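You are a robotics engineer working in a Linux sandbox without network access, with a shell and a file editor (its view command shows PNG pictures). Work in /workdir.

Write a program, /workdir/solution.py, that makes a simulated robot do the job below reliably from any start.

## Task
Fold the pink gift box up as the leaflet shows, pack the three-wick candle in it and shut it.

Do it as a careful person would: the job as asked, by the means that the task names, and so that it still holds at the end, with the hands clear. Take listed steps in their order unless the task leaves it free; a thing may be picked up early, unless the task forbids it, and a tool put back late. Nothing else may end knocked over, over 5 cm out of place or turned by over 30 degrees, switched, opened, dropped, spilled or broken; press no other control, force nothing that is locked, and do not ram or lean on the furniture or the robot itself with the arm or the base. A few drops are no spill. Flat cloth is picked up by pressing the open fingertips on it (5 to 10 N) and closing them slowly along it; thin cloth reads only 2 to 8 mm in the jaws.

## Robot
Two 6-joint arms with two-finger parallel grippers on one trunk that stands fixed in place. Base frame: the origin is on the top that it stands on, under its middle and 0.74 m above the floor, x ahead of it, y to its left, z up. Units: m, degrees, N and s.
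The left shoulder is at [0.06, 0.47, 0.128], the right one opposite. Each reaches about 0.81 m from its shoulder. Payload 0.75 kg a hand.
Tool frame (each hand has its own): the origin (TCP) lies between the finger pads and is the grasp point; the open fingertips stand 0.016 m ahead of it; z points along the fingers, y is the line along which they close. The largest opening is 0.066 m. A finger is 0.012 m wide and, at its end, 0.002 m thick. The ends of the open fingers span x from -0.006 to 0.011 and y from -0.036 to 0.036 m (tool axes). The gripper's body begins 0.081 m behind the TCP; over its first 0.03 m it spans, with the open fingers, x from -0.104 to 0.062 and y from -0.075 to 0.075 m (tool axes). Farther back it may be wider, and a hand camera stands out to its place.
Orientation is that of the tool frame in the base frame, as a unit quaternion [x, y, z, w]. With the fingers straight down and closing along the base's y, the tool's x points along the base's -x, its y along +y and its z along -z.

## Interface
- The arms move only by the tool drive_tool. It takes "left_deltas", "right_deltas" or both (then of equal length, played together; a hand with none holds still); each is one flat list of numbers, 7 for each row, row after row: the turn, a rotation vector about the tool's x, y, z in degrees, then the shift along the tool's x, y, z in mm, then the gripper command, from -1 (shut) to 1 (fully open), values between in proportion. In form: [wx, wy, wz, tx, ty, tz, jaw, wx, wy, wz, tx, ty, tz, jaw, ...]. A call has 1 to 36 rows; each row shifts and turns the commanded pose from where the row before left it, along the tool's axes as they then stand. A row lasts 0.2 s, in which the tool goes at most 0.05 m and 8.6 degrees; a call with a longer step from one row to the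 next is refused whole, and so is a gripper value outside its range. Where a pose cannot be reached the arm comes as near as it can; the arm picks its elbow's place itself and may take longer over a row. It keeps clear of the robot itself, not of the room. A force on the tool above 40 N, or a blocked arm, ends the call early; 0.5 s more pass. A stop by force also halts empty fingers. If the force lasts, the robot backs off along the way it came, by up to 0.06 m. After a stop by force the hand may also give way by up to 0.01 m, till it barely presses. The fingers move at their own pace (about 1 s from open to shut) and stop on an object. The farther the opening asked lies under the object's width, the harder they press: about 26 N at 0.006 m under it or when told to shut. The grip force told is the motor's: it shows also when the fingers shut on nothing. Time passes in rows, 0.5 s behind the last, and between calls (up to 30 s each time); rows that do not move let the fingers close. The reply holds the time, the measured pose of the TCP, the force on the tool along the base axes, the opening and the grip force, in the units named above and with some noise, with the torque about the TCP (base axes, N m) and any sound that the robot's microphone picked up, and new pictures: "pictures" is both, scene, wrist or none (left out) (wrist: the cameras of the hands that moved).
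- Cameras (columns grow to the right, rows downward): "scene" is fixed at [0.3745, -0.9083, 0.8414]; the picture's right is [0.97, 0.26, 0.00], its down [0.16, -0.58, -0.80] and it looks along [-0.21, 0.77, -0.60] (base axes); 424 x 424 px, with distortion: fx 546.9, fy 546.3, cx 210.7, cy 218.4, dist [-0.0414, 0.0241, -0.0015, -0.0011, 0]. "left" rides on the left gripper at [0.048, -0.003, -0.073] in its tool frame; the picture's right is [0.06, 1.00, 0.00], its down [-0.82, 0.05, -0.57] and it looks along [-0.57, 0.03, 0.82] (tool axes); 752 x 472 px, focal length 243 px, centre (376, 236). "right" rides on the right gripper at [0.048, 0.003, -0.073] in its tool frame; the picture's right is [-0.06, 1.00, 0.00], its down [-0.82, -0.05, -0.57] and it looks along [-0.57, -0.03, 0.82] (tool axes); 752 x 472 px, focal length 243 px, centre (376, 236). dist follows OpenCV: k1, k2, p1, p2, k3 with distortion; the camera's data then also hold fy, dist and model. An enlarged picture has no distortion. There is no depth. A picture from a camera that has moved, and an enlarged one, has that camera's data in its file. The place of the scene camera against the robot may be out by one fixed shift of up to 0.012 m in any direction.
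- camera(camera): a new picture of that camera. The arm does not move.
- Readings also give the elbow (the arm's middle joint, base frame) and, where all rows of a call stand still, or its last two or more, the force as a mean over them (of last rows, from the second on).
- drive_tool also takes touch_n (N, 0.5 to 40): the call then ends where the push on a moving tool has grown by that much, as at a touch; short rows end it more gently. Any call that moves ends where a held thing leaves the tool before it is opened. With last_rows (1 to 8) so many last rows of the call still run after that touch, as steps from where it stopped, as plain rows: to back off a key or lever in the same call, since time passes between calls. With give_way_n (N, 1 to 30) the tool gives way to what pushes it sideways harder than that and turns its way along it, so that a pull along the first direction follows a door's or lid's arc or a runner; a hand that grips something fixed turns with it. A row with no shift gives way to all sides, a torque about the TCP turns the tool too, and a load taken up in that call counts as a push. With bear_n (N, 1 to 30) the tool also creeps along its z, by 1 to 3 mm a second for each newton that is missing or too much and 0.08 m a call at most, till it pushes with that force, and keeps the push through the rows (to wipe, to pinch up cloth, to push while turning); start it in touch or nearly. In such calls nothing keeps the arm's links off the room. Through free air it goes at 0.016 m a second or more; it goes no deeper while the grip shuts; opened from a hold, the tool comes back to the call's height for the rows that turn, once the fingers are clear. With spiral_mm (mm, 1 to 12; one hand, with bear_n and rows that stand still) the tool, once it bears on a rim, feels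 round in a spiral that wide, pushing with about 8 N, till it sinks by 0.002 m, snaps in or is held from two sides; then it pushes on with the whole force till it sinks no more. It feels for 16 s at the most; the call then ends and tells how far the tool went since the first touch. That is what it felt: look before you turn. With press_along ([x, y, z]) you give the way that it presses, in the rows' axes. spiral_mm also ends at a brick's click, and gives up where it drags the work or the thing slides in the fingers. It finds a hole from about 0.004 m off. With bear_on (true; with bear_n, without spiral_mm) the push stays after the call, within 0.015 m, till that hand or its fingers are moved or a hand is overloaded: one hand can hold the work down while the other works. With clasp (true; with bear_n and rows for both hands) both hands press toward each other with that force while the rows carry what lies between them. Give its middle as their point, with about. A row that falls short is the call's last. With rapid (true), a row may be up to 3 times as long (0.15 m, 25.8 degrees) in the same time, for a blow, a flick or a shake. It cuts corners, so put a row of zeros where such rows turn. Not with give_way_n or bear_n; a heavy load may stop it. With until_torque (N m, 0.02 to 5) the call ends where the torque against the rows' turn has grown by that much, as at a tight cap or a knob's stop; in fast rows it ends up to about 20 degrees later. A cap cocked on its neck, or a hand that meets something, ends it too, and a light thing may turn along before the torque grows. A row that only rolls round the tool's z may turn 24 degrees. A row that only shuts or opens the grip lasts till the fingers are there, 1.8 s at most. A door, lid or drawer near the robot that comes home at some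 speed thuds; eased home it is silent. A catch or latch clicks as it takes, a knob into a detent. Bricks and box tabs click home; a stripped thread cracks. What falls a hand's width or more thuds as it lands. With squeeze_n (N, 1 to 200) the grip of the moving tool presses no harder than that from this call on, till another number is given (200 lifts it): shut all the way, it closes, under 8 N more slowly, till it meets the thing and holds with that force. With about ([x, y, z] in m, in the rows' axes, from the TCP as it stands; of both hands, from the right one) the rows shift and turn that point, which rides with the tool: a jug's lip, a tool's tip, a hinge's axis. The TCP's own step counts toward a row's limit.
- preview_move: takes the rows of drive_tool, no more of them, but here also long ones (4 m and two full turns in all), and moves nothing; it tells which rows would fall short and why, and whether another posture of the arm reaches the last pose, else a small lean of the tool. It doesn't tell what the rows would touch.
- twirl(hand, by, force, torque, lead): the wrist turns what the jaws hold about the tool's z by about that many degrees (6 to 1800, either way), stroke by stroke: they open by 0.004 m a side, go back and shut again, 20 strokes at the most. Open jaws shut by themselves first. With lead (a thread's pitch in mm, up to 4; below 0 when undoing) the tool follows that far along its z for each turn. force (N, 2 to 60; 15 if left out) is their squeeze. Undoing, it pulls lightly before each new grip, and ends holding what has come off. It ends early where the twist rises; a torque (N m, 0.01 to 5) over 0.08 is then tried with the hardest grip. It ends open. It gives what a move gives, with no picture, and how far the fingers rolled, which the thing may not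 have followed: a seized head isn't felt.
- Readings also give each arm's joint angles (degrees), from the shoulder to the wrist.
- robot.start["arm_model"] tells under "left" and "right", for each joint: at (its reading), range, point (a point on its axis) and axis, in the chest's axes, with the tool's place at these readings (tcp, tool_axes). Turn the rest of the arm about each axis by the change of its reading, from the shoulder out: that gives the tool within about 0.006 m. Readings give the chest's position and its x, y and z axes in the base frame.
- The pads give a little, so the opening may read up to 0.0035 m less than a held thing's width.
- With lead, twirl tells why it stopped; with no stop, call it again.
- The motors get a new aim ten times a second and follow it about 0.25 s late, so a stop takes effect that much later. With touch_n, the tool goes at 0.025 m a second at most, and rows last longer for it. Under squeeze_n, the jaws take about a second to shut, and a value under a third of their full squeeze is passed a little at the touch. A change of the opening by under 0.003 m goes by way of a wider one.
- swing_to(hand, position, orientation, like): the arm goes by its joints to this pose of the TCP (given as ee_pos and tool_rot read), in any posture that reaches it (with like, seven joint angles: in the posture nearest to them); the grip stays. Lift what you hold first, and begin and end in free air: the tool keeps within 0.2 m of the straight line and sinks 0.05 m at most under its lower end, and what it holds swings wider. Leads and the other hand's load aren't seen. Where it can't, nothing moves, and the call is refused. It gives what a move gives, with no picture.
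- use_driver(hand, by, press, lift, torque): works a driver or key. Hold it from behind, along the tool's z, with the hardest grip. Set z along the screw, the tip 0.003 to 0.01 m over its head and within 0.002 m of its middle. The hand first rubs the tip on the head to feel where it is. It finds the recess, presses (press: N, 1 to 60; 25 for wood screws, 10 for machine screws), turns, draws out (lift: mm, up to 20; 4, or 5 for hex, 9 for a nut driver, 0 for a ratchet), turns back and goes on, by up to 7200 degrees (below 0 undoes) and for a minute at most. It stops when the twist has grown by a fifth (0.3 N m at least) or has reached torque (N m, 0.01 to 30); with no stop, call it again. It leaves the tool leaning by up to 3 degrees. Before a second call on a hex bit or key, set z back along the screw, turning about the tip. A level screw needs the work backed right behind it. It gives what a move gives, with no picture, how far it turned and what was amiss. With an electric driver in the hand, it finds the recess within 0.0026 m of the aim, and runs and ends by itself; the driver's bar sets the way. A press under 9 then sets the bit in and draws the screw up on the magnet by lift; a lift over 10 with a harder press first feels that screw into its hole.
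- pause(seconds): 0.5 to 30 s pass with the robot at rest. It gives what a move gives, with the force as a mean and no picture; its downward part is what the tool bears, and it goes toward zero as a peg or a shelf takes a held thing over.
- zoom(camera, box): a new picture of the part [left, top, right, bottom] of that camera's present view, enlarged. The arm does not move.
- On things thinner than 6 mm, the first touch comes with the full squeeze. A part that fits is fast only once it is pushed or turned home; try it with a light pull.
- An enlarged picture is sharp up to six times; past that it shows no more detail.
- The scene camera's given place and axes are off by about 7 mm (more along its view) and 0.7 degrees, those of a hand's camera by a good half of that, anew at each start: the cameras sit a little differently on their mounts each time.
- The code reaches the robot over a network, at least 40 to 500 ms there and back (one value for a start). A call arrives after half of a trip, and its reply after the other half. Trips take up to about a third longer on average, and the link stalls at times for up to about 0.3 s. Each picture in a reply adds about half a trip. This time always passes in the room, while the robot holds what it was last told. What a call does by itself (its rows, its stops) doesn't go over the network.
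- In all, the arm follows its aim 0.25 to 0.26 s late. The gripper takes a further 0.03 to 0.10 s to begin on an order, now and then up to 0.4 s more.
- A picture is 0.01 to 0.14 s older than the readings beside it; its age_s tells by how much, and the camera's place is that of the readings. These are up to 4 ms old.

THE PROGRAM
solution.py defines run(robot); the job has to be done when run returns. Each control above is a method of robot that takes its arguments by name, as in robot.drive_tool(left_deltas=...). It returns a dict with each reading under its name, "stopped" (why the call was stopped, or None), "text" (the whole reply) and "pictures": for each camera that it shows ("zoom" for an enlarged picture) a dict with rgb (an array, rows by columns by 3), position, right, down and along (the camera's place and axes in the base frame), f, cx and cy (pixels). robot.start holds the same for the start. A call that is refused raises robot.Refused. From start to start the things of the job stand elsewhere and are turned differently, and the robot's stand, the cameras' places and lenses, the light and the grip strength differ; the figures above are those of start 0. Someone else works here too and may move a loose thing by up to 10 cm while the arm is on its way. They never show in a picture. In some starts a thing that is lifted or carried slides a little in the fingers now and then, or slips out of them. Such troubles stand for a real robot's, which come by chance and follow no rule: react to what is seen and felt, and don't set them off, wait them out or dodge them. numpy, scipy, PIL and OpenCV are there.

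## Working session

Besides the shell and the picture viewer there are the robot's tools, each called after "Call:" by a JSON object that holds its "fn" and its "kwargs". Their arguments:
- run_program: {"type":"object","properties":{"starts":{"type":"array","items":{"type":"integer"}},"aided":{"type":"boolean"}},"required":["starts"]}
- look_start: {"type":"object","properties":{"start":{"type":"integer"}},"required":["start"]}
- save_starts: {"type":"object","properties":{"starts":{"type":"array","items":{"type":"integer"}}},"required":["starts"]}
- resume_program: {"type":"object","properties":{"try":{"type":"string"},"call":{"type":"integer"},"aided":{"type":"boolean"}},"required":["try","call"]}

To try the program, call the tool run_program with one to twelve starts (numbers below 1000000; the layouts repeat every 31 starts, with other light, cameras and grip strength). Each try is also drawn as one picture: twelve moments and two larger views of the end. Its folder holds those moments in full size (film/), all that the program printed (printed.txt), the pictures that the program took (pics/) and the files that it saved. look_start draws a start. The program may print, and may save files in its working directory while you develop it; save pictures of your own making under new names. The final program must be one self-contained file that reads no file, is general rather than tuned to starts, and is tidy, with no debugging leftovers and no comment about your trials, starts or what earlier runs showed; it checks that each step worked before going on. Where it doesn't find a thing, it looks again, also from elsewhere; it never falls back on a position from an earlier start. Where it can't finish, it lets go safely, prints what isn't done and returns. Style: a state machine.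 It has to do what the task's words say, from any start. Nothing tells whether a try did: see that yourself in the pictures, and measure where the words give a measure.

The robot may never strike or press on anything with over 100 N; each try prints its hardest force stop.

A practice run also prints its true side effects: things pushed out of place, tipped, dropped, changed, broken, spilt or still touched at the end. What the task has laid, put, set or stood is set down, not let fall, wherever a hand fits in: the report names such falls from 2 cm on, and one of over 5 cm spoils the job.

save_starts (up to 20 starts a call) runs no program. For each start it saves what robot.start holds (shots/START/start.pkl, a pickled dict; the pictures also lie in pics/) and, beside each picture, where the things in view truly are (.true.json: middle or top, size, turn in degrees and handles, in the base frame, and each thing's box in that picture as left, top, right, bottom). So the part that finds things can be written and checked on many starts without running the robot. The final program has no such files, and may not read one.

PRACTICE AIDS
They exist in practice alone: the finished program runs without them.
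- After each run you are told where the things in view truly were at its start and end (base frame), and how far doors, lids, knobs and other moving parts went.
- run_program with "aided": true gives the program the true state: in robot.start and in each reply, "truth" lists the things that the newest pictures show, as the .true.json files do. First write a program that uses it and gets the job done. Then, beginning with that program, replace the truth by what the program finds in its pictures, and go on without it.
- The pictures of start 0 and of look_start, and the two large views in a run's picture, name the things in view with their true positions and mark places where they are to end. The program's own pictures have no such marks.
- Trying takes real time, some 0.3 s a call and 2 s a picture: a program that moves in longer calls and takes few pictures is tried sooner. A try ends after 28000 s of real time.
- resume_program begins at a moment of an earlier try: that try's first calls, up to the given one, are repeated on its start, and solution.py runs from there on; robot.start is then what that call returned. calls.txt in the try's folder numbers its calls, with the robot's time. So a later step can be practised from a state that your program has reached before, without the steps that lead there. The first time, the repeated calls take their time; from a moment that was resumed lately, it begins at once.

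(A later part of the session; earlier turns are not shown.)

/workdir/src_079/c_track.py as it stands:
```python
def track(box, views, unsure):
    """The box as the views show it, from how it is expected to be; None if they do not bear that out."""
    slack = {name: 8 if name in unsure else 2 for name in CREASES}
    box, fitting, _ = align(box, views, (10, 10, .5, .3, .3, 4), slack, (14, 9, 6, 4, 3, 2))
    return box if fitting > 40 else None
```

```bash
cd /workdir && cat src/g_main.py src/e_look.py
```

```text
# ----------------------------------------------------------------------------------------------- state machine

def next_step(rig):
    """The first step, with its arguments, that the box and the candle as last seen still need; None when all is done."""
    if rig.upset:
        return recover,
    if not rig.blanks:
        return find_blank,
    angles = rig.box.angles
    if rig.candle is None:
        return find_candle,
    if not rig.packed and len(rig.seated) < 2 and candle_in_the_way(rig):
        return with_candle(rig, park_candle)
    if angles['front'] < 50:
        if not at_station(rig, 'front'):
            return drag_blank,
        if len(rig.blanks) < 2:
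            return survey_again,
    elif angles['back'] < 50 and not at_station(rig, 'back'):
        return slide_to_back_station,
    for wall in WALLS:
        if angles[wall] < 50:
            return (raise_wall if angles[f'right {wall} ear'] > 12 else flip_ear), wall
    rolled = [hand for hand in HANDS if angles[f'{hand} outer'] > 80 and angles[f'{hand} top'] > 55]
    for hand in HANDS:
        for wall in WALLS:
            if hand not in rolled and angles[f'{hand} {wall} ear'] < 65:
                return fold_ear, hand, wall
    for hand in (RIGHT, LEFT):
        if not rolled and angles['back'] < 84:
            return right_back_wall, hand
        if hand not in rolled:
            return (roll_side if angles[f'{hand} outer'] > 25 else raise_side), hand
        if hand not in rig.seated:
            return (squeeze_side if hand in rig.pressed else seat_side), hand
    if angles['lid'] + angles['back'] > 177.5:
        return None
    if not rig.packed:
        return with_candle(rig, pack_candle)
    if angles['lid'] > 62:
        return press_lid, RIGHT
    for hand in HANDS:
        if angles[f'{hand} wing'] < 35:
            return bend_flap, hand, 'wing'
        if angles[f'{hand} wing'] < 78:
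            return fold_wing, hand
    if angles['tuck'] < 35:
        return bend_flap, RIGHT, 'tuck'
    return shut_lid, RIGHT


def with_candle(rig, action):
    """That step, unless the candle must first be brought to where it can be gripped."""
    return action if spare_reach(candle_hand(rig), rig.candle) > 0 else draw_candle_out,


def back_away(rig):
    """Lets go, and takes both hands up and out to their places of rest."""
    rig.stops = 0
    set_candle_down(rig)
    rig.holder, rig.frame = None, np.eye(4)
    for hand in HANDS:
        aim = rig.reached(hand)
        aim = aim.but(gap=min(66, aim.gap + 20))
        if aim.point[2] < 140 or aim.point[1] < 150:
            out = aim.drawn_back(40)
            out = out.but(point=(*out.point[:2], max(out.point[2], 110)))
            rig.go(hand, aim, step=20, squeeze_n=200)
            rig.go(hand, aim.drawn_back(40), out, out.by(20, max(0, 190 - out.point[1]), 30), step=14)
        rig.rest(hand)
    if rig.box:
        rig.frame = rig.box.frame


def recover(rig):
    back_away(rig)
    if rig.blanks:
        rig.look(rig.box.angles)
    rig.upset = False


def run(robot):
    rig, tries = Rig(robot), {}
    while step := next_step(rig):
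        action, *arguments = step
        tries[step] = tries.get(step, 0) + 1
        if tries[step] > {flip_ear: 6, right_back_wall: 5, seat_side: 5, draw_candle_out: 5, park_candle: 6, pack_candle: 6, find_candle: 6, recover: 12}.get(action, 3):
            print('Not done:', action.__name__, *arguments)
            return back_away(rig)
        try:
            rig.stops = 0
            action(rig, *arguments)
        except Trouble as trouble:
            print(action.__name__, *arguments, '-', trouble)
            rig.upset = True
    print('The candle is packed and the box is shut.')
# ----------------------------------------------------------------------------------------------------- looking

REST = Aim((250, 200, 150), lean(0, 30, 90), 66)
LOOKOUT = Aim((310, 230, 180), lean(14, 22, 70), 66)
ARM_SLACK = np.r_[[3.] * 6, .6, .6, .6, .25, .25, .25, 1.5, 2, 2.5]
SCENE_SLACK = vec(15, 15, 15, .7, .7, .7)


@dataclass
class Sighting:
    """Where a camera stood, seen from the flat blank in one of its places, with the weights of that measurement."""
    camera: str
    joints: np.ndarray
    blank: int
    frame: np.ndarray
    weights: np.ndarray


def sight_blank(box, view, noise):
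    """The frame and the weights of a sighting; None if the view shows too little of the blank."""
    box = search_box(box, [view], 48, 16)
    _, fitting, told = align(box, [view], [1e-3] * 6, {}, (20, 14, 10, 7, 5, 3, 2, 2))
    if fitting < 120:
        return None
    axes = np.kron(np.eye(2), box.frame[:3, :3])
    spread = np.linalg.inv(axes.T @ told[-6:, -6:] @ axes + 1e-4 * np.eye(6)) + np.diag(np.repeat(noise, 3) ** 2)
    return inverse(box.frame) @ view.camera, np.linalg.cholesky(np.linalg.inv(spread)).T


class Rig(Mover):
    """The arms and the cameras, with what they last showed of the box and the candle."""

    def __init__(self, robot):
        super().__init__(robot)
        self.given_scene = given_camera(robot.start['pictures']['scene'])
        self.overview = View(robot.start['pictures']['scene'], self.given_scene, (0, 0))
        self.mounts, self.sightings, self.blanks = {}, [], []
        self.box = self.candle = self.holder = self.carrier = None
        self.pressed, self.seated = set(), set()
        self.table_level, self.packed, self.upset = 0, False, False

    def rest(self, *hands, spot=REST):
        frame, self.frame = self.frame, np.eye(4)
        try:
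            for hand in hands:
                if self.now(hand).rows_to(spot.but(gap=self.now(hand).gap), 5, 2) > 1:
                    self.swing(hand, spot)
                self.arms[hand].aim = self.arms[hand].aim.but(gap=66)
        finally:
            self.frame = frame

    def hand_pictures(self, hands):
        return self.play({hand: [self.arms[hand].aim] for hand in hands}, pictures='wrist')['pictures']

    def hand_views(self, hands):
        pictures = self.hand_pictures(hands)
        return [View(pictures[hand], self.arms[hand].tool(self.arms[hand].q) @ self.arms[hand].mount, (.8, .15))
                for hand in hands]

    def scene_view(self, points, margin, slack=(.3, .015)):
        """An enlarged picture of the scene camera that takes in the points, with a margin round them."""
        spots, size = self.overview.project(points), min(self.overview.pink.shape) - 1
        scale = self.overview.focal / norm(np.mean(points, 0) - self.overview.camera[:3, 3])
        half = np.clip(np.ptp(spots, axis=0).max() / 2 + margin * scale, 36, size / 2)
        middle = np.clip((spots.min(0) + spots.max(0)) / 2, half, size - half)
        picture = self.call('zoom', camera='scene', box=np.r_[middle - half, middle + half].astype(int).tolist())
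        picture = picture['pictures']['zoom']
        return View(picture, self.overview.camera @ inverse(self.given_scene) @ given_camera(picture), slack)

    def survey(self, tour):
        """Pictures the flat blank from the poses of the tour, and learns from that how arms and cameras are off."""
        x, y = self.box.frame[:2, 3]
        self.frame = place(np.clip(x, 200, 240), np.clip(y, -60, 60), 0)
        shots = []
        for aim in tour:
            self.go_both({hand: aim for hand in HANDS}, step=35, free=True)
            pictures = self.hand_pictures(HANDS)
            shots += [(hand, arm.q, pictures[hand]) for hand, arm in self.arms.items()]
        self.rest(*HANDS)
        for hand, arm in self.arms.items():
            if hand not in self.mounts:
                arm.mount = self.mounts[hand] = true_mount([shot[2] for shot in shots if shot[0] == hand], arm.mount)
        found = [(hand, q, sight_blank(self.box, View(picture, self.arms[hand].tool(q) @ self.arms[hand].mount, (25, 5)),
                                       (.5, .12))) for hand, q, picture in shots]
        found.append(('scene', None, sight_blank(self.box, self.scene_view(self.box.face_points(), 70, (15, 1)),
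                                                 (.3, .005))))
        fresh = [Sighting(camera, q, len(self.blanks), *seen) for camera, q, seen in found if seen]
        blanks, agree = self.calibrate(self.sightings + fresh, self.blanks + [self.box.frame])
        fresh = [seen for seen, agrees in zip(fresh, agree[len(self.sightings):]) if agrees]
        if min(sum(seen.camera == hand for seen in fresh) for hand in HANDS) < .6 * len(tour):
            raise Trouble('the pictures of the blank do not agree')
        self.sightings, self.blanks = self.sightings + fresh, blanks
        self.believe(Box(blanks[-1], self.box.angles))

    def calibrate(self, sightings, blanks):
        """Fits joint offsets, camera mounts and the blank's places; gives those, and which sightings agree."""
        slack = np.r_[ARM_SLACK, ARM_SLACK, SCENE_SLACK, np.tile((60, 60, 8), len(blanks))]

        def adopt(values):
            for arm, own in zip(self.arms.values(), values[:30].reshape(2, 15)):
                arm.bias, arm.shift = rad(own[:6]), own[12:] - 2 * Z
                arm.mount = nudged(self.mounts[arm.hand], own[6:12])
            self.overview.camera = nudged(self.given_scene, values[30:36])
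            return [nudged(frame, (x, y, 0, 0, 0, turn)) for frame, (x, y, turn) in zip(blanks, values[36:].reshape(-1, 3))]

        def misses(values):
            frames, out = adopt(values), []
            for seen in sightings:
                arm = self.arms.get(seen.camera)
                camera = arm.tool(seen.joints) @ arm.mount if arm else self.overview.camera
                out += [*seen.weights @ offset(seen.frame, inverse(frames[seen.blank]) @ camera)]
            return np.array(out)

        total = np.zeros(len(slack))
        for width in (60, 20, 10, 10):
            miss = misses(total)
            rows = np.array([(miss - misses(total + step)) * 1e3 for step in np.eye(len(slack)) * 1e-3]).T
            total += robust_step(rows, miss, np.ones(len(miss)), width, total, slack)[0]
        agree = norm(misses(total).reshape(-1, 6), axis=1) < 6
        for arm in self.arms.values():
            arm.aim = arm.aim_at(arm.goal, arm.aim.gap)
        return adopt(total), agree

    def believe(self, box):
        self.frame = place(*box.frame[:2, 3], heading(box.frame))
        self.box = Box(self.frame, box.angles)

    def look(self, expected=None):
        """Measures the box, with the free hands at rest; expected gives the creases that were worked on."""
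        expected = expected or {}
        before = Box(self.frame, self.box.angles)
        starts = [before.bent(expected), before] if expected else [before]
        free = [hand for hand in HANDS if hand != self.holder]
        locked = [name for name in CREASES if name.split()[0] in self.seated and 'wing' not in name]
        self.rest(*free)
        views = self.hand_views(free) + [self.scene_view(starts[0].face_points(), 25)]
        found = track(starts, views, expected, locked)
        if not found:
            self.rest(*free, spot=LOOKOUT)
            views = self.hand_views(free) + [self.scene_view(starts[0].face_points(), 130)]
            self.rest(*free)
            found = track([*starts, *(search_box(box, views, 128, 40) for box in starts)], views, CREASES)
        if not found:
            self.box = starts[0]
            raise Trouble('the box is not as it should be')
        self.seated = {hand for hand in self.seated if found.angles[f'{hand} outer'] > 80}
        self.believe(found)

    def confirm(self, hand):
        """Makes sure with this hand's camera, just before the box is touched, that it is still in its place."""
        views = self.hand_views([hand])
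        found = settle(self.box, views, dict.fromkeys(CREASES, 1), (14, 9, 6, 4, 3, 2))
        if agreement(found, views) < .3 or apart(found.frame, self.frame) > 10:
            raise Trouble('the box has moved')
```

```bash
cd /workdir && sed -n 304,384p src/f_steps.py
```

```text
    rig.play({hand: way, other: [rig.placed(other, tipped(share)) for share in np.linspace(1, 0, len(way) + 1)[1:]]})
    rig.work(hand, *(on_side(*stage, gap=40, side=1) for stage in (
        (45, 4, 4, 32, 1), (65, 5, 5, 33, 1), (86, 8, 7, 34, 1), (90, 25, 9, 35, 2), (90, 55, 9, 36, 2))), step=6)
    rig.work(hand, *(on_side(*stage, gap=40, side=1) for stage in ((85, 35, 3, 38), (60, 25, 0, 42), (40, 18, 0, 66))),
             step=14)
    rig.go(hand, rig.now(hand).by(0, 30, 40))
    rig.look({**side_creases(hand, 46, 23, 2), 'back': 85})


def on_outer_wall(angle, force=0, off=0):
    """The outer fingertip on a side's outer wall at this angle, the inner one over the rest of that side."""
    up, inward = vec(0, cos(angle), sin(angle)), vec(0, -sin(angle), cos(angle))
    return fingertip(vec(16, 88.3, 1.5) + 44 * up - (1.5 + off) * inward, lean(25, np.interp(angle, (45, 90), (40, 25))),
                     66, 1, force * inward)


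def roll_side(rig, hand):
    """Rolls a raised side's inner wall over the ears and squeezes it down against the outer wall."""
    hold(rig, OTHER[hand])
    outer, top, inner = (rig.box.angles[name] for name in side_creases(hand, 0, 0, 0))
    if top + inner < 70:
        outer, top = min(outer, 60), min(top, 30)
        way = [on_side(*stage) for stage in ((outer - 15, top - 4, 0, 66), (outer - 5, top - 2, 0, 34), (60, 35, 3, 32, 1),
                                             (86, 50, 6, 33, 1), (90, 70, 10, 35, 2))]
    else:
        way = [on_outer_wall(outer, off=10).drawn_back(45), on_outer_wall(outer, off=8), on_outer_wall((outer + 90) / 2, 1),
               on_outer_wall(90, 2)]
    rig.swing(hand, way[0].by(0, 20, 50))
    rig.glide(hand, way[0])
    rig.heard = ''
    rig.work(hand, *way[1:], on_side(90, 90, 12, 37, 2, 48), on_side(90, 90, 30, 39, 2, 44), step=6)
    for inner, gap in ((48, 37), (64, 28), (76, 20)):
        rig.go(hand, on_side(90, 90, inner, 40, 2 * cos(inner), gap, along=2 * sin(inner)), step=5)
    close_side(rig, hand)


def close_side(rig, hand):
    """Squeezes the side that is between the fingers shut, and rocks the hand inward to draw its tabs into their slots."""
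    aim = on_side(90, 90, 90, 40, 0, 10, along=3)
    for gap in (10, 0):
        rig.go(hand, aim.but(gap=gap), step=5)
    rig.go(hand, aim.but(gap=0, axes=rot(X * rad(11)) @ aim.axes).pressing(4), turn=3)
    aim = rig.now(hand).pressing(0).but(gap=40)
    rig.go(hand, aim, aim.by(0, 0, 90), aim.by(20, 70, 110), step=14)
    rig.pressed.discard(hand)
    rig.look({**side_creases(hand, 90, 81, 98), 'back': 86})


def squeeze_side(rig, hand):
    """Squeezes a side again whose tabs have missed their slots."""
    hold(rig, OTHER[hand])
    aim = on_side(90, 90, 90, 40, 0, 10).but(gap=36)
    rig.swing(hand, aim.by(20, 30, 110))
    rig.glide(hand, aim.by(10, 0, 60), aim)
    close_side(rig, hand)


def seat_side(rig, hand):
    """Presses on a side's ridge until its tabs click into the floor."""
    aim = Aim((8, 82.5, 57), lean(16, 0, 270), 0)
    if rig.holder == hand:
        let_go(rig)
    rig.swing(hand, aim.by(25, 30, 70))
    rig.confirm(hand)
    rig.glide(hand, aim.by(0, 0, 10))
    for force in (5, 10, 13):
        rig.go(hand, aim.pressing(force), step=4)
        if force > 5 and 'click' in rig.heard:
            break
    rig.lift_off(hand, 50, (30, 60, 30))
    (rig.seated if 'click' in rig.heard else rig.pressed).add(hand)
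    rig.look({**side_creases(hand, 90, 90, 90), f'{hand} front ear': 90, f'{hand} back ear': 90})


# ------------------------------------------------------------------------------------------- steps: the candle

CANDLE_RIM = oblong(CANDLE[0], CANDLE[1], 12)[0]
WORK_AREA = vec((-99, 100), (50, 120), (90, 220), (140, 222), (150, 300), (200, 340), (400, 340), (400, -370),
                (140, -370), (120, -285), (50, -280), (-99, -150))
ON_TABLE, IN_HAND = (20, 20, 1.5, .7, .7, 10), (10, 10, 4, 4, 4, 3)
```

```bash
cd /workdir && cat src/a_base.py src/b_box.py
```

```text
"""Folds the pink gift box, packs the three-wick candle in it and shuts it.

Lengths are in mm, angles in degrees (joint angles in radians), forces in N. The box frame has its origin under
the middle of the box's floor, u toward the front wall and v toward the left wall. Moves are written for the left
hand and mirrored for the right one.
"""
import re
from dataclasses import dataclass, replace

import cv2
import numpy as np
from scipy.optimize import least_squares
from scipy.spatial.transform import Rotation

LEFT, RIGHT = 'left', 'right'
HANDS = (LEFT, RIGHT)
SIDE = {LEFT: 1, RIGHT: -1}
OTHER = {LEFT: RIGHT, RIGHT: LEFT}
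X, Y, Z = np.eye(3)
rad, deg, norm = np.radians, np.degrees, np.linalg.norm


class Trouble(Exception):
    """A step did not go as it should."""


# ---------------------------------------------------------------------------------------------------- geometry

def sin(angle):
    return np.sin(rad(angle))


def cos(angle):
    return np.cos(rad(angle))


def vec(*parts):
    return np.array(parts, float)


def unit(vectors):
    return vectors / (norm(vectors, axis=-1, keepdims=True) + 1e-12)


def rot(vector):
    """The matrix of a rotation vector given in radians."""
    return cv2.Rodrigues(np.asarray(vector, float))[0]


def rotvec(matrix):
    return Rotation.from_matrix(matrix).as_rotvec()


def pose(axes=np.eye(3), origin=(0, 0, 0)):
    frame = np.eye(4)
    frame[:3, :3], frame[:3, 3] = axes, origin
    return frame


def place(x, y, turn):
    """A frame that lies on the table."""
    return pose(rot(Z * rad(turn)), (x, y, 0))


def heading(frame):
    return deg(np.arctan2(frame[1, 0], frame[0, 0]))


def inverse(frame):
    return pose(frame[:3, :3].T, -frame[:3, :3].T @ frame[:3, 3])


def carry(frame, points):
    return np.asarray(points, float) @ frame[:3, :3].T + frame[:3, 3]


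def nudged(frame, step):
    """The frame shifted by step[:3] and turned about its own origin by step[3:] degrees."""
    return pose(rot(rad(step[3:])) @ frame[:3, :3], frame[:3, 3] + step[:3])


def offset(frame, start):
    """The step by which start is nudged into frame."""
    return np.r_[frame[:3, 3] - start[:3, 3], deg(rotvec(frame[:3, :3] @ start[:3, :3].T))]


# --------------------------------------------------------------------------------------------------- arm model

SHOULDER = {hand: vec(60, 470 * SIDE[hand], 128) for hand in HANDS}
FLANGE = np.array([[0., 0, 1], [0, 1, 0], [-1, 0, 0]])
TIP = vec(4.5, 0, 16)
STIFFNESS = vec(43, 265, 227, 10.4, 37, 10.4)
FRICTION = rad([[-.2, -1.7, -.8, -.2, -.2, -.25], [.2, -.15, .3, .2, .3, .2]])


def forward(hand, q):
    upper = rot(Z * q[0]) @ rot(Y * q[1])
    fore = upper @ rot(Y * (q[2] - np.pi / 2))
    wrist = fore @ rot(X * q[3]) @ rot(Y * q[4]) @ rot(X * q[5])
    return pose(wrist @ FLANGE, SHOULDER[hand] + upper @ (60, 0, 300) + fore[:, 0] * 300 + wrist[:, 0] * 200)


def postures(hand, tool):
    """The joint angles that reach a pose of the tool: with the wrist bent down, and with it bent up."""
    wrist = tool[:3, 3] - 200 * tool[:3, 2] - SHOULDER[hand]
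    upper, crook = np.hypot(60, 300), np.arctan2(60, 300)
    reach = min(norm(wrist), upper + 299.9)
    waist = np.arctan2(wrist[1], wrist[0])
    shoulder = (np.arctan2(norm(wrist[:2]), wrist[2]) - crook
                - np.arccos((upper ** 2 + reach ** 2 - 300 ** 2) / (2 * upper * reach)))
    elbow = np.pi + crook - np.arccos((upper ** 2 + 300 ** 2 - reach ** 2) / (2 * upper * 300))
    m = (rot(Z * waist) @ rot(Y * (shoulder + elbow - np.pi / 2))).T @ tool[:3, :3] @ FLANGE.T
    return [vec(waist, shoulder, elbow, np.arctan2(s * m[1, 0], -s * m[2, 0]),
                s * np.arccos(np.clip(m[0, 0], -1, 1)), np.arctan2(s * m[0, 1], s * m[0, 2])) for s in (1, -1)]


def nearest_posture(hand, tool, near):
    return min(postures(hand, tool), key=lambda q: abs(q - near).sum())


def jacobian(hand, q):
    """Motion of the fingertips (m, radians) for a radian of each joint."""
    tool = forward(hand, q)
    columns = []
    for step in np.eye(6) * 1e-5:
        change = (forward(hand, q + step) - tool) * 1e5
        spin = change[:3, :3] @ tool[:3, :3].T
        columns.append([*carry(change, TIP) / 1000, spin[2, 1], spin[0, 2], spin[1, 0]])
    return np.array(columns).T


# --------------------------------------------------------------------------------------------------- box model

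def box_panels():
    """For each panel: its parent, a point of its crease, the way it points from there and its outline, all flat."""
    def both_halves(half):
        return half + [(u, -v) for u, v in half[::-1]]

    panels = {
        'floor': (None, (0, 0), (1, 0), both_halves([(54, 88.3), (-54, 88.3)])),
        'front': ('floor', (54, 0), (1, 0), both_halves([(96, 2), (97.5, 6), (101, 9.5), (106, 11), (106, 85.3),
                                                         (54, 85.3)])),
        'back': ('floor', (-54, 0), (-1, 0), both_halves([(-54, 85.3), (-107, 85.3)])),
        'lid': ('back', (-107, 0), (-1, 0), both_halves([(-107, 77), (-211.7, 77)])),
        'tuck': ('lid', (-211.7, 0), (-1, 0), both_halves([(-211.7, 73.3), (-236, 73.3), (-244, 71.5),
                                                           (-251.5, 66.5), (-256, 60), (-258, 52)]))}
    ear = [(56.5, 85), (103.8, 85), (102.3, 109), (88.3, 134), (60, 134), (56.5, 130.5)]
    wing = [(-109.5, 77), (-110.5, 85), (-114, 92), (-120, 99), (-128, 106), (-140, 114), (-153, 121.3),
            (-189, 121.3), (-204.5, 77)]
    inner = [(50.5, 148.1), (48, 198), (38, 198), (38, 201), (18, 201), (18, 198)]
    for side, sign in SIDE.items():
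        for name, parent, crease, outline in (
                ('front ear', 'front', 85, ear),
                ('back ear', 'back', 85, [(-u, v) for u, v in ear[::-1]]),
                ('wing', 'lid', 77, wing),
                ('outer', 'floor', 88.3, [(55, 88.3), (55, 141.3), (-55, 141.3), (-55, 88.3)]),
                ('top', f'{side} outer', 141.3, [(50.5, 141.3), (50.5, 148.1), (-50.5, 148.1), (-50.5, 141.3)]),
                ('inner', f'{side} top', 148.1, inner + [(-u, v) for u, v in inner[::-1]])):
            panels[f'{side} {name}'] = (parent, (0, crease * sign), (0, sign),
                                        [(u, v * sign) for u, v in outline[::sign]])
    return panels


PANELS = box_panels()
NAMES = list(PANELS)
CREASES = NAMES[1:]
FLAT = dict.fromkeys(CREASES, 0.)
CREASE_POINT = np.array([(*point, 1.5) for _, point, _, _ in PANELS.values()])
CREASE_AXIS = np.array([(way[1], -way[0], 0.) for _, _, way, _ in PANELS.values()])
PARENT = [NAMES.index(parent or 'floor') for parent, *_ in PANELS.values()]
CANDLE = vec(125, 52, 34)


def folded(angles):
    """For each panel, the frame that takes its flat outline to its place in the box frame."""
    frames = [np.eye(4)]
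    for k, name in enumerate(CREASES, 1):
        turn = rot(CREASE_AXIS[k] * rad(angles[name]))
        frames.append(frames[PARENT[k]] @ pose(turn, CREASE_POINT[k] - turn @ CREASE_POINT[k]))
    return np.array(frames)


def panel_chart():
    """The number of the panel at each half millimetre of the flat blank; -1 beside it."""
    chart = np.full((1200, 1200), -1, 'i2')
    for k, (*_, outline) in enumerate(PANELS.values()):
        cv2.fillPoly(chart, [np.round(np.array(outline)[:, ::-1] * 2 + 600).astype('i4')], k)
    return chart


CHART = panel_chart()


def panel_at(points):
    index = np.clip(np.round(points[..., :2] * 2 + 600), 0, 1199).astype(int)
    return CHART[index[..., 0], index[..., 1]]


def along_outline(outline, spacing):
    """Evenly spread points of a counter-clockwise outline, and the outward normal at each."""
    points, normals = [], []
    for start, end in zip(np.array(outline, float), np.roll(outline, -1, 0)):
        count = max(1, round(norm(end - start) / spacing))
        points += [(*start + (end - start) * (k + .5) / count, 0) for k in range(count)]
        normals += [np.cross((*unit(end - start), 0), Z)] * count
    return np.array(points), np.array(normals)


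def rim_samples():
    """Points on all panels' rims: place, normal, panel, and the crease that they lie on (0 on a cut edge)."""
    samples = []
    for k, (*_, outline) in enumerate(PANELS.values()):
        points, normals = along_outline(outline, 4)
        beside = panel_at(points + .8 * normals)
        crease = [k if j == PARENT[k] else j if j > 0 and PARENT[j] == k else 0 for j in beside]
        samples.append((points, normals, np.full(len(points), k), crease))
    return [np.concatenate(column) for column in zip(*samples)]


def turned_by():
    """Table of which crease (column) moves which panel (row)."""
    table = np.eye(len(NAMES))
    for k in range(1, len(NAMES)):
        table[k] += table[PARENT[k]]
    return table[:, 1:]


RIM, RIM_NORMAL, RIM_PANEL, RIM_CREASE = rim_samples()
TURNED_BY = turned_by()
FACE = np.array([(u, v, 1.5) for u in range(-250, 110, 14) for v in range(-196, 200, 14)])
FACE = FACE[panel_at(FACE) >= 0]


@dataclass
class Box:
    """Where the box is, and how far each crease is folded."""
    frame: np.ndarray
    angles: dict

    def bent(self, angles):
        return Box(self.frame, {**self.angles, **angles})

    def panels(self):
        return self.frame @ folded(self.angles)

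    def face_points(self):
        return on_panels(self.panels()[panel_at(FACE)], FACE)


def apart(frame, other):
    """By about how much the box's walls stand elsewhere in one frame than in the other."""
    return norm(offset(frame, other) * (1, 1, 0, 0, 0, 2))


def on_panels(frames, points):
    return np.einsum('nij,nj->ni', frames[:, :3, :3], points) + frames[:, :3, 3]
```

```bash
cd /workdir && cat src/d_rig.py src/c_track.py
```

```text
# ------------------------------------------------------------------------------------------------------ motion

def tool_axes(along, toward):
    """Tool axes with z along the first vector and x as near as can be to the second."""
    z = unit(np.asarray(along, float))
    x = unit(toward - z * (z @ toward))
    return np.column_stack([x, np.cross(z, x), z])


def lean(frontward, outward, camera=180):
    """Fingers down, the wrist leaning to the front and outward, the hand's camera on the side of this azimuth."""
    return tool_axes((-np.tan(rad(frontward)), -np.tan(rad(outward)), -1), vec(cos(camera), sin(camera), 0))


def slant(azimuth, tilt, roll):
    """Fingers down, the wrist leaning toward an azimuth, then rolled from where the camera is on that side."""
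    return rot(Z * rad(azimuth)) @ rot(Y * rad(tilt)) @ np.diag([1., -1, -1]) @ rot(Z * rad(roll))


@dataclass
class Aim:
    """The place between the fingertips, the tool's axes, the opening, and the force and torque (N m) to exert."""
    point: np.ndarray
    axes: np.ndarray
    gap: float
    push: np.ndarray = (0, 0, 0)
    twist: np.ndarray = (0, 0, 0)

    def __post_init__(self):
        self.point, self.push, self.twist = vec(*self.point), vec(*self.push), vec(*self.twist)

    def tool(self):
        return pose(self.axes, self.point - self.axes @ TIP)

    def but(self, **changes):
        return replace(self, **changes)

    def by(self, *shift):
        return self.but(point=self.point + shift)

    def drawn_back(self, distance):
        return self.by(*-distance * self.axes[:, 2])

    def pressing(self, force):
        return self.but(push=-force * Z, twist=(0, 0, 0))

    def toward(self, other, share):
        point, gap, push, twist = (getattr(self, name) * (1 - share) + getattr(other, name) * share
                                   for name in ('point', 'gap', 'push', 'twist'))
        return Aim(point, self.axes @ rot(rotvec(self.axes.T @ other.axes) * share), gap, push, twist)

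    def of(self, hand):
        """The same aim for that hand: mirrored if it is the right one."""
        mirror = np.diag([1., SIDE[hand], 1])
        return Aim(mirror @ self.point, mirror @ self.axes @ mirror, self.gap, mirror @ self.push,
                   SIDE[hand] * mirror @ self.twist)

    def within(self, frame):
        axes = frame[:3, :3]
        return Aim(carry(frame, self.point), axes @ self.axes, self.gap, axes @ self.push, axes @ self.twist)

    def rows_to(self, other, step, turn):
        """How many rows the way to the other aim takes."""
        return int(np.ceil(max(1, norm(other.point - self.point) / step, norm(other.push - self.push) / 2,
                               abs(other.gap - self.gap) / max(step / 2, 5),
                               deg(norm(rotvec(self.axes.T @ other.axes))) / turn)))


class Arm:
    """One arm: its readings, how they are off, and what it was last told."""

    def __init__(self, hand, start):
        self.hand = hand
        self.bias, self.shift, self.friction = np.zeros(6), np.zeros(3), FRICTION.copy()
        self.take(start)
        self.mount = inverse(self.reading) @ given_camera(start['pictures'][hand])
        self.settle(min(66, self.opening))

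    def take(self, reply):
        hand, sign = self.hand, -SIDE[self.hand]
        self.reading = pose(Rotation.from_quat(reply[f'{hand}_tool_rot']).as_matrix(),
                            np.array(reply[f'{hand}_ee_pos']) * 1000)
        angles = rad(np.delete(reply[f'{hand}_joint angles'], 2)) * (sign, 1, 1, sign, 1, sign)
        self.q = nearest_posture(hand, self.reading, angles)
        self.opening = reply[f'{hand}_opening'] * 1000

    def tool(self, q):
        """The true pose of the tool at these joint readings."""
        return pose(origin=self.shift) @ forward(self.hand, q + self.bias)

    def settle(self, gap):
        """Takes the place where the arm stands for its aim, as the robot does after a stop."""
        self.command, self.goal, self.lead = self.reading, self.q, np.full(6, .5)
        self.aim = self.aim_at(self.q, gap)

    def aim_at(self, q, gap):
        tool = self.tool(q)
        return Aim(carry(tool, TIP), tool[:3, :3], gap)

    def joints_for(self, aim, near):
        return nearest_posture(self.hand, pose(origin=-self.shift) @ aim.tool(), near + self.bias) - self.bias

    def step_to(self, aim):
        """The change of the commanded pose that brings the soft joints to the aim against friction and load."""
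        q = self.joints_for(aim, self.goal)
        motion = jacobian(self.hand, q)
        self.lead = np.clip(self.lead + (q - self.goal) / rad(.12), 0, 1)
        if aim.push[2] < -4.5:
            self.lead[1:3] = motion[2, 1:3] < 0
        low, high = self.friction
        before = self.command
        self.goal, self.aim = q, aim
        self.command = forward(self.hand, q + low + (high - low) * self.lead
                               + motion.T @ np.r_[aim.push, aim.twist] / STIFFNESS)
        return inverse(before) @ self.command

    def learn_friction(self, goals):
        """After a free move through these goals, moves the friction's limits by what each joint fell short."""
        run = np.zeros(6)
        for change in np.diff(goals, axis=0):
            run = np.where(change * run < 0, 0, run) + change
        short = np.clip(self.goal - self.q, -rad(.6), rad(.6))
        for joint in np.flatnonzero(abs(run) > rad(1)):
            self.friction[int(run[joint] > 0), joint] += .4 * short[joint]


class Mover:
    """Moves the arms through aims that are given in a working frame, as for the left hand."""

    def __init__(self, robot):
        self.robot = robot
        self.arms = {hand: Arm(hand, robot.start) for hand in HANDS}
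        self.frame = np.eye(4)
        self.heard = ''
        self.stops = 0

    def call(self, control, **arguments):
        try:
            reply = getattr(self.robot, control)(**arguments)
        except self.robot.Refused as refusal:
            raise Trouble(f'{control} was refused: {refusal}')
        for hand, arm in self.arms.items():
            if f'{hand}_ee_pos' in reply:
                arm.take(reply)
            if reply['stopped']:
                arm.command = arm.reading
        self.heard += ''.join(line for line in reply['text'].split('\n') if 'heard' in line)
        return reply

    def after_stop(self, reason, gaps, free):
        """Takes up the work again after a stop of the hands with these openings; tells whether the stop was harmless."""
        for hand, gap in gaps.items():
            self.arms[hand].settle(gap)
        harmless = 'left the tool' in reason
        self.stops += .4 if harmless else 9 if free else 3
        if self.stops > 8:
            raise Trouble(reason)
        for hand, arm in self.arms.items():
            if arm.aim.push.any():
                self.play({hand: [arm.aim]})
        return harmless

    def now(self, hand):
        return self.arms[hand].aim.within(inverse(self.frame)).of(hand)

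    def reached(self, hand):
        """Where the hand truly is, as an aim."""
        arm = self.arms[hand]
        return arm.aim_at(arm.q, arm.opening).within(inverse(self.frame)).of(hand)

    def placed(self, hand, aim):
        return aim.of(hand).within(self.frame)

    def swing(self, hand, aim, wrist_up=False):
        """Goes to a pose in free air by the joints."""
        arm, aim, sign = self.arms[hand], self.placed(hand, aim), -SIDE[hand]
        options = postures(hand, aim.tool())
        q = arm.joints_for(aim, options[1] if wrist_up else min(options, key=lambda option: abs(option[3])))
        command = forward(hand, q)
        while reason := self.call('swing_to', hand=hand, position=(command[:3, 3] / 1000).tolist(),
                                  orientation=Rotation.from_matrix(command[:3, :3]).as_quat().tolist(),
                                  like=np.insert(deg(q) * (sign, 1, 1, sign, 1, sign), 2, 0).tolist())['stopped']:
            self.after_stop(reason, {hand: arm.aim.gap}, free=True)
        arm.command, arm.goal, arm.lead, arm.aim = command, q, np.full(6, .5), aim.but(gap=arm.aim.gap)

    def path(self, hand, aims, step=25, turn=6):
        """One aim in the base frame for each row of the way through the aims."""
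        way, start = [], self.arms[hand].aim
        for aim in aims:
            end = self.placed(hand, aim)
            count = start.rows_to(end, step, turn)
            way += [start.toward(end, (k + 1) / count) for k in range(count)]
            start = end
        return way

    def play(self, ways, free=False, **options):
        """Drives each hand along its way; after a stop, goes on from where the hands stand."""
        length = max(map(len, ways.values()))
        ways = {hand: way + way[-1:] * (length - len(way)) for hand, way in ways.items()}
        rows, origin = {hand: [] for hand in ways}, []
        goals = {hand: [self.arms[hand].goal] for hand in ways}
        for index in range(length):
            steps = {hand: self.arms[hand].step_to(way[index]) for hand, way in ways.items()}
            parts = 1 + int(max(max(norm(s[:3, 3]) / 48, deg(norm(rotvec(s[:3, :3]))) / 8.4) for s in steps.values()))
            origin += [index] * parts
            for hand, step in steps.items():
                turn, jaw = rotvec(step[:3, :3]) / parts, np.clip(ways[hand][index].gap / 33 - 1, -1, 1)
                rows[hand] += [[*deg(turn), *rot(-turn * k) @ step[:3, 3] / parts, jaw] for k in range(parts)]
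                goals[hand].append(self.arms[hand].goal)
        for first in range(0, len(origin), 36):
            reply = self.call('drive_tool', **options,
                              **{f'{hand}_deltas': np.ravel(rows[hand][first:first + 36]).tolist() for hand in ways})
            if reply['stopped']:
                row = re.search(r'row (\d+)', reply['stopped'])
                index = origin[min(first + int(row[1]) - 1, len(origin) - 1)] if row else length - 1
                harmless = self.after_stop(reply['stopped'], {hand: way[index].gap for hand, way in ways.items()}, free)
                if index + 1 == length and not harmless:
                    return reply
                return self.play({hand: way[index + 1:] or way[-1:] for hand, way in ways.items()}, **options)
        for hand in ways if free else ():
            self.arms[hand].learn_friction(goals[hand])
        return reply

    def go(self, hand, *aims, step=25, turn=6, **options):
        return self.play({hand: self.path(hand, aims, step, turn)}, **options)

    def go_both(self, aims, step=25, free=False):
        self.play({hand: self.path(hand, [aim], step) for hand, aim in aims.items()}, free)

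    def glide(self, hand, *aims):
        """Goes through free air, easing in at the end."""
        *way, end = self.path(hand, aims, 30, 7)
        last = way[-1] if way else self.arms[hand].aim
        self.play({hand: way + [last.toward(end, share) for share in (.6, .9, 1)]}, free=True)

    def work(self, hand, *aims, step=8, turn=4):
        """Moves one hand while the other, which holds the card, takes up its push."""
        way, holder = self.path(hand, aims, step, turn), self.arms[OTHER[hand]].aim
        counter = [-.8 * aim.push * (1, 1, 0) for aim in way]
        self.play({hand: way, OTHER[hand]: [
            holder.but(push=force + holder.push * Z, twist=np.cross(aim.point - holder.point, force) * Z / 1000)
            for aim, force in zip(way, counter)]})

    def ride(self, aims, goal):
        """Slides the box, which the hands hold at these aims, from the working frame to the goal."""
        start, step = self.frame, offset(goal, self.frame)
        count = 1 + int(max(norm(step[:3]) / 14, abs(step[5]) / 4,
                            *(self.now(hand).rows_to(aim, 14, 4) for hand, aim in aims.items())))
        ways = {hand: [self.now(hand).toward(aim, share).of(hand).within(nudged(start, step * share))
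                       for share in np.linspace(0, 1, count + 1)[1:]] for hand, aim in aims.items()}
        self.frame = goal
        self.play(ways)

    def touch(self, hand, aim):
        """Goes down from the aim until a fingertip stands."""
        depth = 0
        while depth > -7:
            self.go(hand, aim.by(0, 0, depth).pressing(5), step=4)
            before, depth = depth, self.reached(hand).point[2] - aim.point[2]
            if depth > before - 1.2:
                return
        raise Trouble('the fingertip found nothing to stand on')

    def lift_off(self, hand, rise, *then):
        """Takes the push off a fingertip where it has got to, lifts it, and goes on by these shifts."""
        aim = self.now(hand).pressing(0)
        aim = aim.but(point=(*self.reached(hand).point[:2], aim.point[2]))
        self.go(hand, aim, aim.by(0, 0, 12), step=12)
        self.go(hand, aim.by(0, 0, rise), *(aim.by(0, 0, rise).by(*shift) for shift in then))


SIDE_STAGES = [(outer, top, inner) for outer in range(0, 91, 15) for top in (0, 22, 45, 68, 90) for inner in (0, 30, 60, 92)
               if inner < top + 40 and top < outer + 30]
GUESSES = {('front',): range(0, 111, 5), ('back',): range(0, 111, 4), ('lid',): range(-28, 93, 4),
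           ('tuck',): range(-18, 130, 6),
           **{(f'{side} outer', f'{side} top', f'{side} inner'): SIDE_STAGES for side in HANDS},
           **{(f'{side} {flap}',): range(-42, 125, 6) for side in HANDS for flap in ('front ear', 'back ear', 'wing')}}


def silhouette(box, view):
    """Where the box should cover the picture, at half size."""
    mask = np.zeros(view.card.shape, 'u1')
    spots = view.project(on_panels(box.panels()[RIM_PANEL], RIM + 1.5 * Z))
    for k in range(len(NAMES)):
        outline = spots[(RIM_PANEL == k) & (spots[:, 0] != -999)]
        if len(outline):
            cv2.fillPoly(mask, [np.round(outline * 4).astype('i4')], 1, shift=3)
    return mask


def rim_evidence(box, views, reach=3):
    """For each panel, how many of its rim points are in plain sight, and how many of those lie on an edge."""
    shown, fitting = np.zeros((2, len(NAMES)))
    for view in views:
        _, panel, spots, normal, gain = seen_rims(box, view)
        if len(spots):
            miss, plain = view.pink_edges(spots, normal, reach)
            width = np.hypot(1, .5 * norm(gain, axis=1)) * reach / 3
            shown += np.bincount(panel, view.read(view.open, spots[None])[0], len(NAMES))
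            fitting += np.bincount(panel, plain * np.exp(-(miss / width) ** 2 / 2), len(NAMES))
    return shown, fitting


def merit(box, views, reach=3):
    """How well the box explains the views: by the card that it covers, and by the edges that its rims lie on."""
    shown, fitting = rim_evidence(box, views, reach)
    covered = sum(view.card[silhouette(box, view) > 0].sum()
                  * (2 * norm(view.camera[:3, 3] - box.frame[:3, 3]) / view.focal) ** 2 for view in views)
    return (fitting - .42 * shown).sum() + covered / 50


def agreement(box, views):
    """The share of the rims in sight that lie on edges, marked down where the table shows in place of card."""
    shown, fitting = rim_evidence(box, views)
    within = np.concatenate([view.card[cv2.erode(silhouette(box, view), np.ones((3, 3))) > 0] for view in views])
    return fitting.sum() / (shown.sum() + 15) - 6 * (within < -.75).sum() / ((abs(within) > .2).sum() + 1)


def settle(box, views, slack, reaches=(9, 6, 4, 3, 2)):
    return align(box, views, (8, 8, 1.5, 1, 1, 3), slack, reaches)[0]


def scan(box, views, slack, creases, doubt):
    """The box with these creases at any other angles that explain the views better by more than the doubt."""
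    def fitted(guess, loss):
        fit = settle(guess, views, {**slack, **dict.fromkeys(creases, 3)})
        return merit(fit, views) - loss, Box(fit.frame, box.angles).bent({name: fit.angles[name] for name in creases})

    guesses = sorted((box.bent(dict(zip(creases, np.atleast_1d(guess)))) for guess in GUESSES[creases]),
                     key=lambda guess: -merit(guess, views, 6))
    return max([fitted(box, 0)] + [fitted(guess, doubt) for guess in guesses[:1 + len(creases)]], key=lambda fit: fit[0])[1]


def follow(box, views, worked_on, fixed):
    """Fits the box to the views; creases whose panels are not found near their places are tried at all angles."""
    slack = {name: 3 if name in worked_on else 1 for name in CREASES if name not in fixed}
    found = settle(box, views, slack, (14, 9, 6, 4, 3, 2))
    for creases in GUESSES:
        shown, fitting = np.array(rim_evidence(found, views)) @ TURNED_BY[:, CREASES.index(creases[0])]
        if creases[0] in slack and (creases[0] in worked_on or fitting < .5 * shown - 10):
            doubt = (2 if creases[0] in worked_on else 14) + 6 * len(creases)
            box = scan(Box(found.frame, box.angles), views, slack, creases, doubt)
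            found = settle(box, views, slack)
    return found


def track(starts, views, worked_on, fixed=()):
    """The box as the views show it, fitted from one start after another until all agrees; None if none will do."""
    fits = []
    for start in starts:
        found = follow(start, views, worked_on, fixed)
        shown, fitting = rim_evidence(found, views)
        score = agreement(found, views)
        if score > .38:
            fits.append((merit(found, views), found))
        if score > .47 and (.4 * shown - fitting).max() < 15:
            break
    return max(fits, key=lambda fit: fit[0])[1] if fits else None
```

```bash
cd /workdir && cat src/z_debug.py && cat dev/mkd.py && cat dev/sm.py && cat dev/ed.py && ls runs | tail -8 && ls runs/080_start18 | head -30
```

```text
# ==DEBUG==
import pickle, time, sys, traceback, base64
LOG = open('log.txt', 'w')
REC = open('rec.pkl', 'wb')
SNAP = open('snaps.pkl', 'wb')
OPT = dict(truth=False, stop=None, state=None, film=())
TN = {'front wall': 'front', 'back wall': 'back', 'lid': 'lid', 'tuck flap': 'tuck'}
for _a, _b in (('right', 'left'), ('left', 'right')):
    for _c, _d in (('front ear', 'front ear'), ('back ear', 'back ear'), ('lid wing', 'wing'), ('outer wall', 'outer'), ('wall top', 'top'), ('inner wall', 'inner')):
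        TN[_a + ' ' + _c] = _b + ' ' + _d
class D: n = 0; t = 0; ang = {}; box = candle = None; g = None; fresh = {}; step = ''
def log(*a): print(f'[{D.n} {D.t:.0f}s]', *a, file=LOG, flush=True)
def short(k): return ''.join(w[0].upper() if w in HANDS else w[0] if len(k.split()) == 3 and w != 'ear' else w[:3] for w in k.split())
def angs(a, ref=None, lim=3): return ' '.join(f'{short(k)}={a[k]:.0f}' for k in a if abs(a[k] - (ref or FLAT)[k]) > lim)
def xyh(F): return np.round([*F[:2, 3], heading(F)], 1).tolist()
def tplace(t): return place(*np.array(t['centre'][:2]) * 1000, t['yaw'] - 90) if t else np.eye(4)
def take_truth(r):
    for t in r.get('truth') or ():
        k = t['name'].replace('pink gift box ', '')
        if k in TN: D.ang[TN[k]] = t['now']; D.fresh[TN[k]] = D.n
        elif k == 'pink gift box': D.box = t
        elif 'candle' in k: D.candle = t
_call = Mover.call
def call(g, control, **k):
    if control == 'drive_tool' and 'pictures' not in k and any(f in D.step for f in OPT['film']): k['pictures'] = 'scene'; film = True
    else: film = False
    f = sys._getframe(1); names = []
    while f: names.append(f.f_code.co_name); f = f.f_back
    if control == 'drive_tool' and set(names) & set(OPT.get('split', '').split(',')) and 'glide' not in names and 'look' not in names and 'hold' not in names and 'let_go' not in names and names.count('call') < 2:
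        keys = [x for x in k if x.endswith('_deltas')]; rows = int(OPT.get('rows', 3)) * 7
        for i in range(0, len(k[keys[0]]), rows):
            r = call(g, control, **{**k, 'pictures': 'wrist', **{x: k[x][i:i + rows] for x in keys}})
            log('        at', *[f'{h[0]}{g.reached(h).point.round().astype(int).tolist()}' for h in HANDS])
            if r['stopped']: break
        return r
    D.n += 1
    r = _call(g, control, **k); D.t = r.get('t', D.t); before = dict(D.ang); take_truth(r)
    for c, p in (r.get('pictures') or {}).items(): p['file'] = f'{D.n:03d}_{c}'
    if r['stopped']: log('   STOP', sys._getframe(2).f_code.co_name, r['stopped'][:120])
    for line in r['text'].split('\n'):
        if 'heard' in line: log('  ', line[:100])
    if control in ('drive_tool', 'swing_to'):
        f = sys._getframe(1)
        while f and ('rig' not in f.f_locals or f.f_code.co_name[0] == '<'): f = f.f_back
        at = f and f'{f.f_code.co_name}:{f.f_lineno}'; moved = [h for h in HANDS if h + '_deltas' in k or k.get('hand') == h]
        pickle.dump(dict(kind='move', n=D.n, at=at, ang=dict(D.ang), tbox=D.box, tcandle=D.candle, frame=g.box and g.box.frame, hands={h: (a.tool(a.q), a.opening) for h, a in g.arms.items()}), REC)
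        if control == 'drive_tool':
            box = xyh(tplace(D.box)); shifted = norm(np.subtract(box, getattr(D, 'lastbox', box))) > 1.9; D.lastbox = box
            log('     .', at, angs(D.ang, {**FLAT, **before}, 1.4), f'box{box}' if shifted else '', *[f"| {h[0]} g{g.arms[h].opening:.0f} e{(g.reached(h).point - g.now(h).point).round().astype(int).tolist()} F{np.round(r[h + '_ft_force']).astype(int).tolist()}".replace(', ', ',') for h in moved])
    return r
Mover.call = call
_vinit = View.__init__
def vinit(v, picture, camera, slack): _vinit(v, picture, camera, slack); v.file = picture.get('file', '000_scene'); v.first = camera.copy()
View.__init__ = vinit
def record(kind, views, **k):
    g = D.g
    pickle.dump(dict(kind=kind, n=D.n, step=D.step, views=[(v.file, v.first, v.slack[::3], v.focal, v.centre + .5) for v in views], ang=dict(D.ang), fresh=dict(D.fresh), tbox=D.box, tcandle=D.candle,
                     candle=g.candle, packed=g.packed, holder=g.holder, hands={h: (a.tool(a.q), a.opening) for h, a in g.arms.items()}, **k), REC); REC.flush()
_track = track
def track(starts, views, unsure, *a):
    t0 = time.process_time(); prior = starts[0]
    found = _track(starts, views, unsure, *a); raw = found
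    fresh = {n: v for n, v in D.ang.items() if D.fresh[n] >= D.n - 2}
    if OPT['truth'] and found: found = found.bent(fresh)
    record('track', views, frame=prior.frame, angles=dict(prior.angles), before=dict(starts[-1].angles), unsure=list(unsure), fixed=a and list(a[0]), found=raw and (raw.frame, raw.angles))
    log('  track', len(views), 'prior', xyh(prior.frame), 'got', found and xyh(found.frame), 'true', xyh(tplace(D.box)), f'cpu {time.process_time() - t0:.1f}', raw and f'agree {agreement(raw, views):.2f}',
        '\n        saw', raw and angs(raw.angles, {**FLAT, **getattr(D, 'told', {})}, 1.5), '| off', raw and fresh and angs({n: raw.angles[n] - fresh[n] for n in fresh}, None, 3))
    if raw: D.told = dict(raw.angles)
    return found
_agree = agreement
def agreement(box, views):
    out = _agree(box, views)
    if sys._getframe(1).f_code.co_name == 'confirm':
        record('confirm', views, frame=D.g.frame, angles=box.angles, found=(box.frame, box.angles)); log(f'  confirm {out:.2f} apart {apart(box.frame, D.g.frame):.1f}')
    return out
_alc = align_candle
def align_candle(top, views, *a, **k):
    found = _alc(top, views, *a, **k); record('candle', views, frame=top, found=found)
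    log('  candle', 'got', found is not None and xyh(found), found is not None and round(found[2, 3]), 'true', D.candle and (xyh(tplace(D.candle)), D.candle['centre'][2], D.candle['tilt']))
    return found
_cal = Rig.calibrate
def calibrate(g, sightings, blanks):
    out = _cal(g, sightings, blanks)
    log('  calib', len(sightings), out[1].astype(int), xyh(out[0][-1]), 'true', xyh(tplace(D.box)), *[f'{h[0]} {deg(a.bias).round(1)} {a.shift.round(1)}' for h, a in g.arms.items()])
    return out
Rig.calibrate = calibrate
_next = next_step
def next_step(g):
    s = _next(g); D.step = ' '.join([s[0].__name__, *map(str, s[1:])]) if s else 'end'; log('==', D.step)
    st = {k: v for k, v in vars(g).items() if k not in ('robot', 'overview', 'arms', 'box', 'sightings')}
    st.update(arms={h: {**vars(a), 'aim': vars(a.aim)} for h, a in g.arms.items()}, box=g.box and vars(g.box), sightings=[vars(x) for x in g.sightings],
              over=(g.overview.camera, g.overview.focal, g.overview.centre), n=D.n, ang=D.ang, fresh=D.fresh, step=D.step)
    pickle.dump(st, SNAP); SNAP.flush()
    D.steps = getattr(D, 'steps', 0) + 1
    if s and OPT['stop'] and OPT['stop'] in D.step or D.steps > int(OPT.get('steps', 999)): return None
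    return s
_rinit = Rig.__init__
def rinit(g, robot):
    D.g = g
    if not OPT['state']:
        _rinit(g, robot); take_truth(robot.start); log('start', xyh(tplace(D.box)), 'candle', xyh(tplace(D.candle)), 'scene', g.given_scene[:3, 3].round()); return
    st = pickle.loads(base64.b64decode(OPT['state'])); D.n, D.ang, D.fresh = st.pop('n'), st.pop('ang'), st.pop('fresh'); st.pop('step')
    camera, focal, centre = st.pop('over'); g.overview = View(dict(rgb=np.zeros((424, 424, 3), 'u1'), f=focal, cx=centre[0] + .5, cy=centre[1] + .5), camera, (0, 0))
    vars(g).update(st); g.robot = robot; g.box = g.box and Box(**g.box); g.sightings = [Sighting(**x) for x in g.sightings]
    for h, v in list(g.arms.items()):
        a = g.arms[h] = Arm.__new__(Arm); vars(a).update(v); a.aim = Aim(**a.aim)
    for k, v in OPT.get('attrs', {}).items(): vars(g).setdefault(k, v)
Rig.__init__ = rinit
_print = print
def print(*a, **k):
    if 'file' not in k: log('PRINT', *a)
    else: _print(*a, **k)
_run = run
def run(robot):
    try: _run(robot)
    except Exception: log('CRASH', traceback.format_exc())
    log('finished', angs(D.ang))
"mkd.py key=value ... [from=TRY:STEPTEXT[:k]] : debug build"
import sys,pickle,base64,glob,subprocess
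subprocess.run(['/workdir/dev/mk2.sh','z_debug.py']); opt={}
for a in sys.argv[1:]:
    k,v=a.split('=',1)
    if k=='from':
        t,n=v.split(':'); d=glob.glob(f'/workdir/runs/{t}*')[0]; f=open(d+'/snaps.pkl','rb'); S={}
        while True:
            try: x=pickle.load(f); S[x['n']]=x
            except EOFError: break
        x=S[int(n)]; opt['state']=base64.b64encode(pickle.dumps(x)); print(d.split('/')[-1],x['n'],x['step'])
    else: opt[k]=v.split(',') if k=='film' else eval(v) if k=='attrs' else v
open('/workdir/solution.py','a').write(f'OPT.update({opt!r})\n')
"sm.py RUN [starts]: one-line-per-step summary"
import sys,glob,re
for d in sorted(glob.glob(f'/workdir/runs/{sys.argv[1]}_start*')):
    if sys.argv[2:] and d.split('start')[-1] not in sys.argv[2:]: continue
    print('#####',d.split('/')[-1]); out=[]
    for l in open(d+'/log.txt'):
        m=re.match(r'\[(\d+) (\d+)s\] (.*)',l)
        if not m: continue
        t=m[3].strip()
        if t.startswith('=='): out.append(f'{m[1]}:'+t[3:].replace('left','L').replace('right ','R ').replace(' right',' R').replace('front','f').replace('back','b').replace(' ','.'))
        elif t.startswith('PRINT'): out.append('<<'+t[6:].split(' - ')[-1][:60]+'>>')
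        elif t.startswith('STOP'): out.append(f'!{m[1]}'+('held' if 'left the' in t else 'force' if 'force' in t else 'blocked'))
        elif 'heard' in t: out.append('('+t.split(':')[-1].strip()+')')
        elif t.startswith(('CRASH','finished')): out.append(t)
    print(' '.join(out))
def sub(path, old, new):
    s=open(path).read(); assert s.count(old)==1,(path,old[:60],s.count(old)); open(path,'w').write(s.replace(old,new))
def between(path, a, b, new):
    s=open(path).read(); i=s.index(a); j=s.index(b,i) if b else len(s); open(path,'w').write(s[:i]+new+s[j:])
F='/workdir/src/f_steps.py'; G='/workdir/src/g_main.py'; L='/workdir/src/e_look.py'; R='/workdir/src/d_rig.py'; V='/workdir/src/c_vision.py'; T='/workdir/src/c_track.py'
079_start4
079_start5
080_start12
080_start14
080_start15
080_start16
080_start18
080_start20
calls.txt
film
film.png
log.txt
pics
printed.txt
rec.pkl
snaps.pkl
solution.py
```

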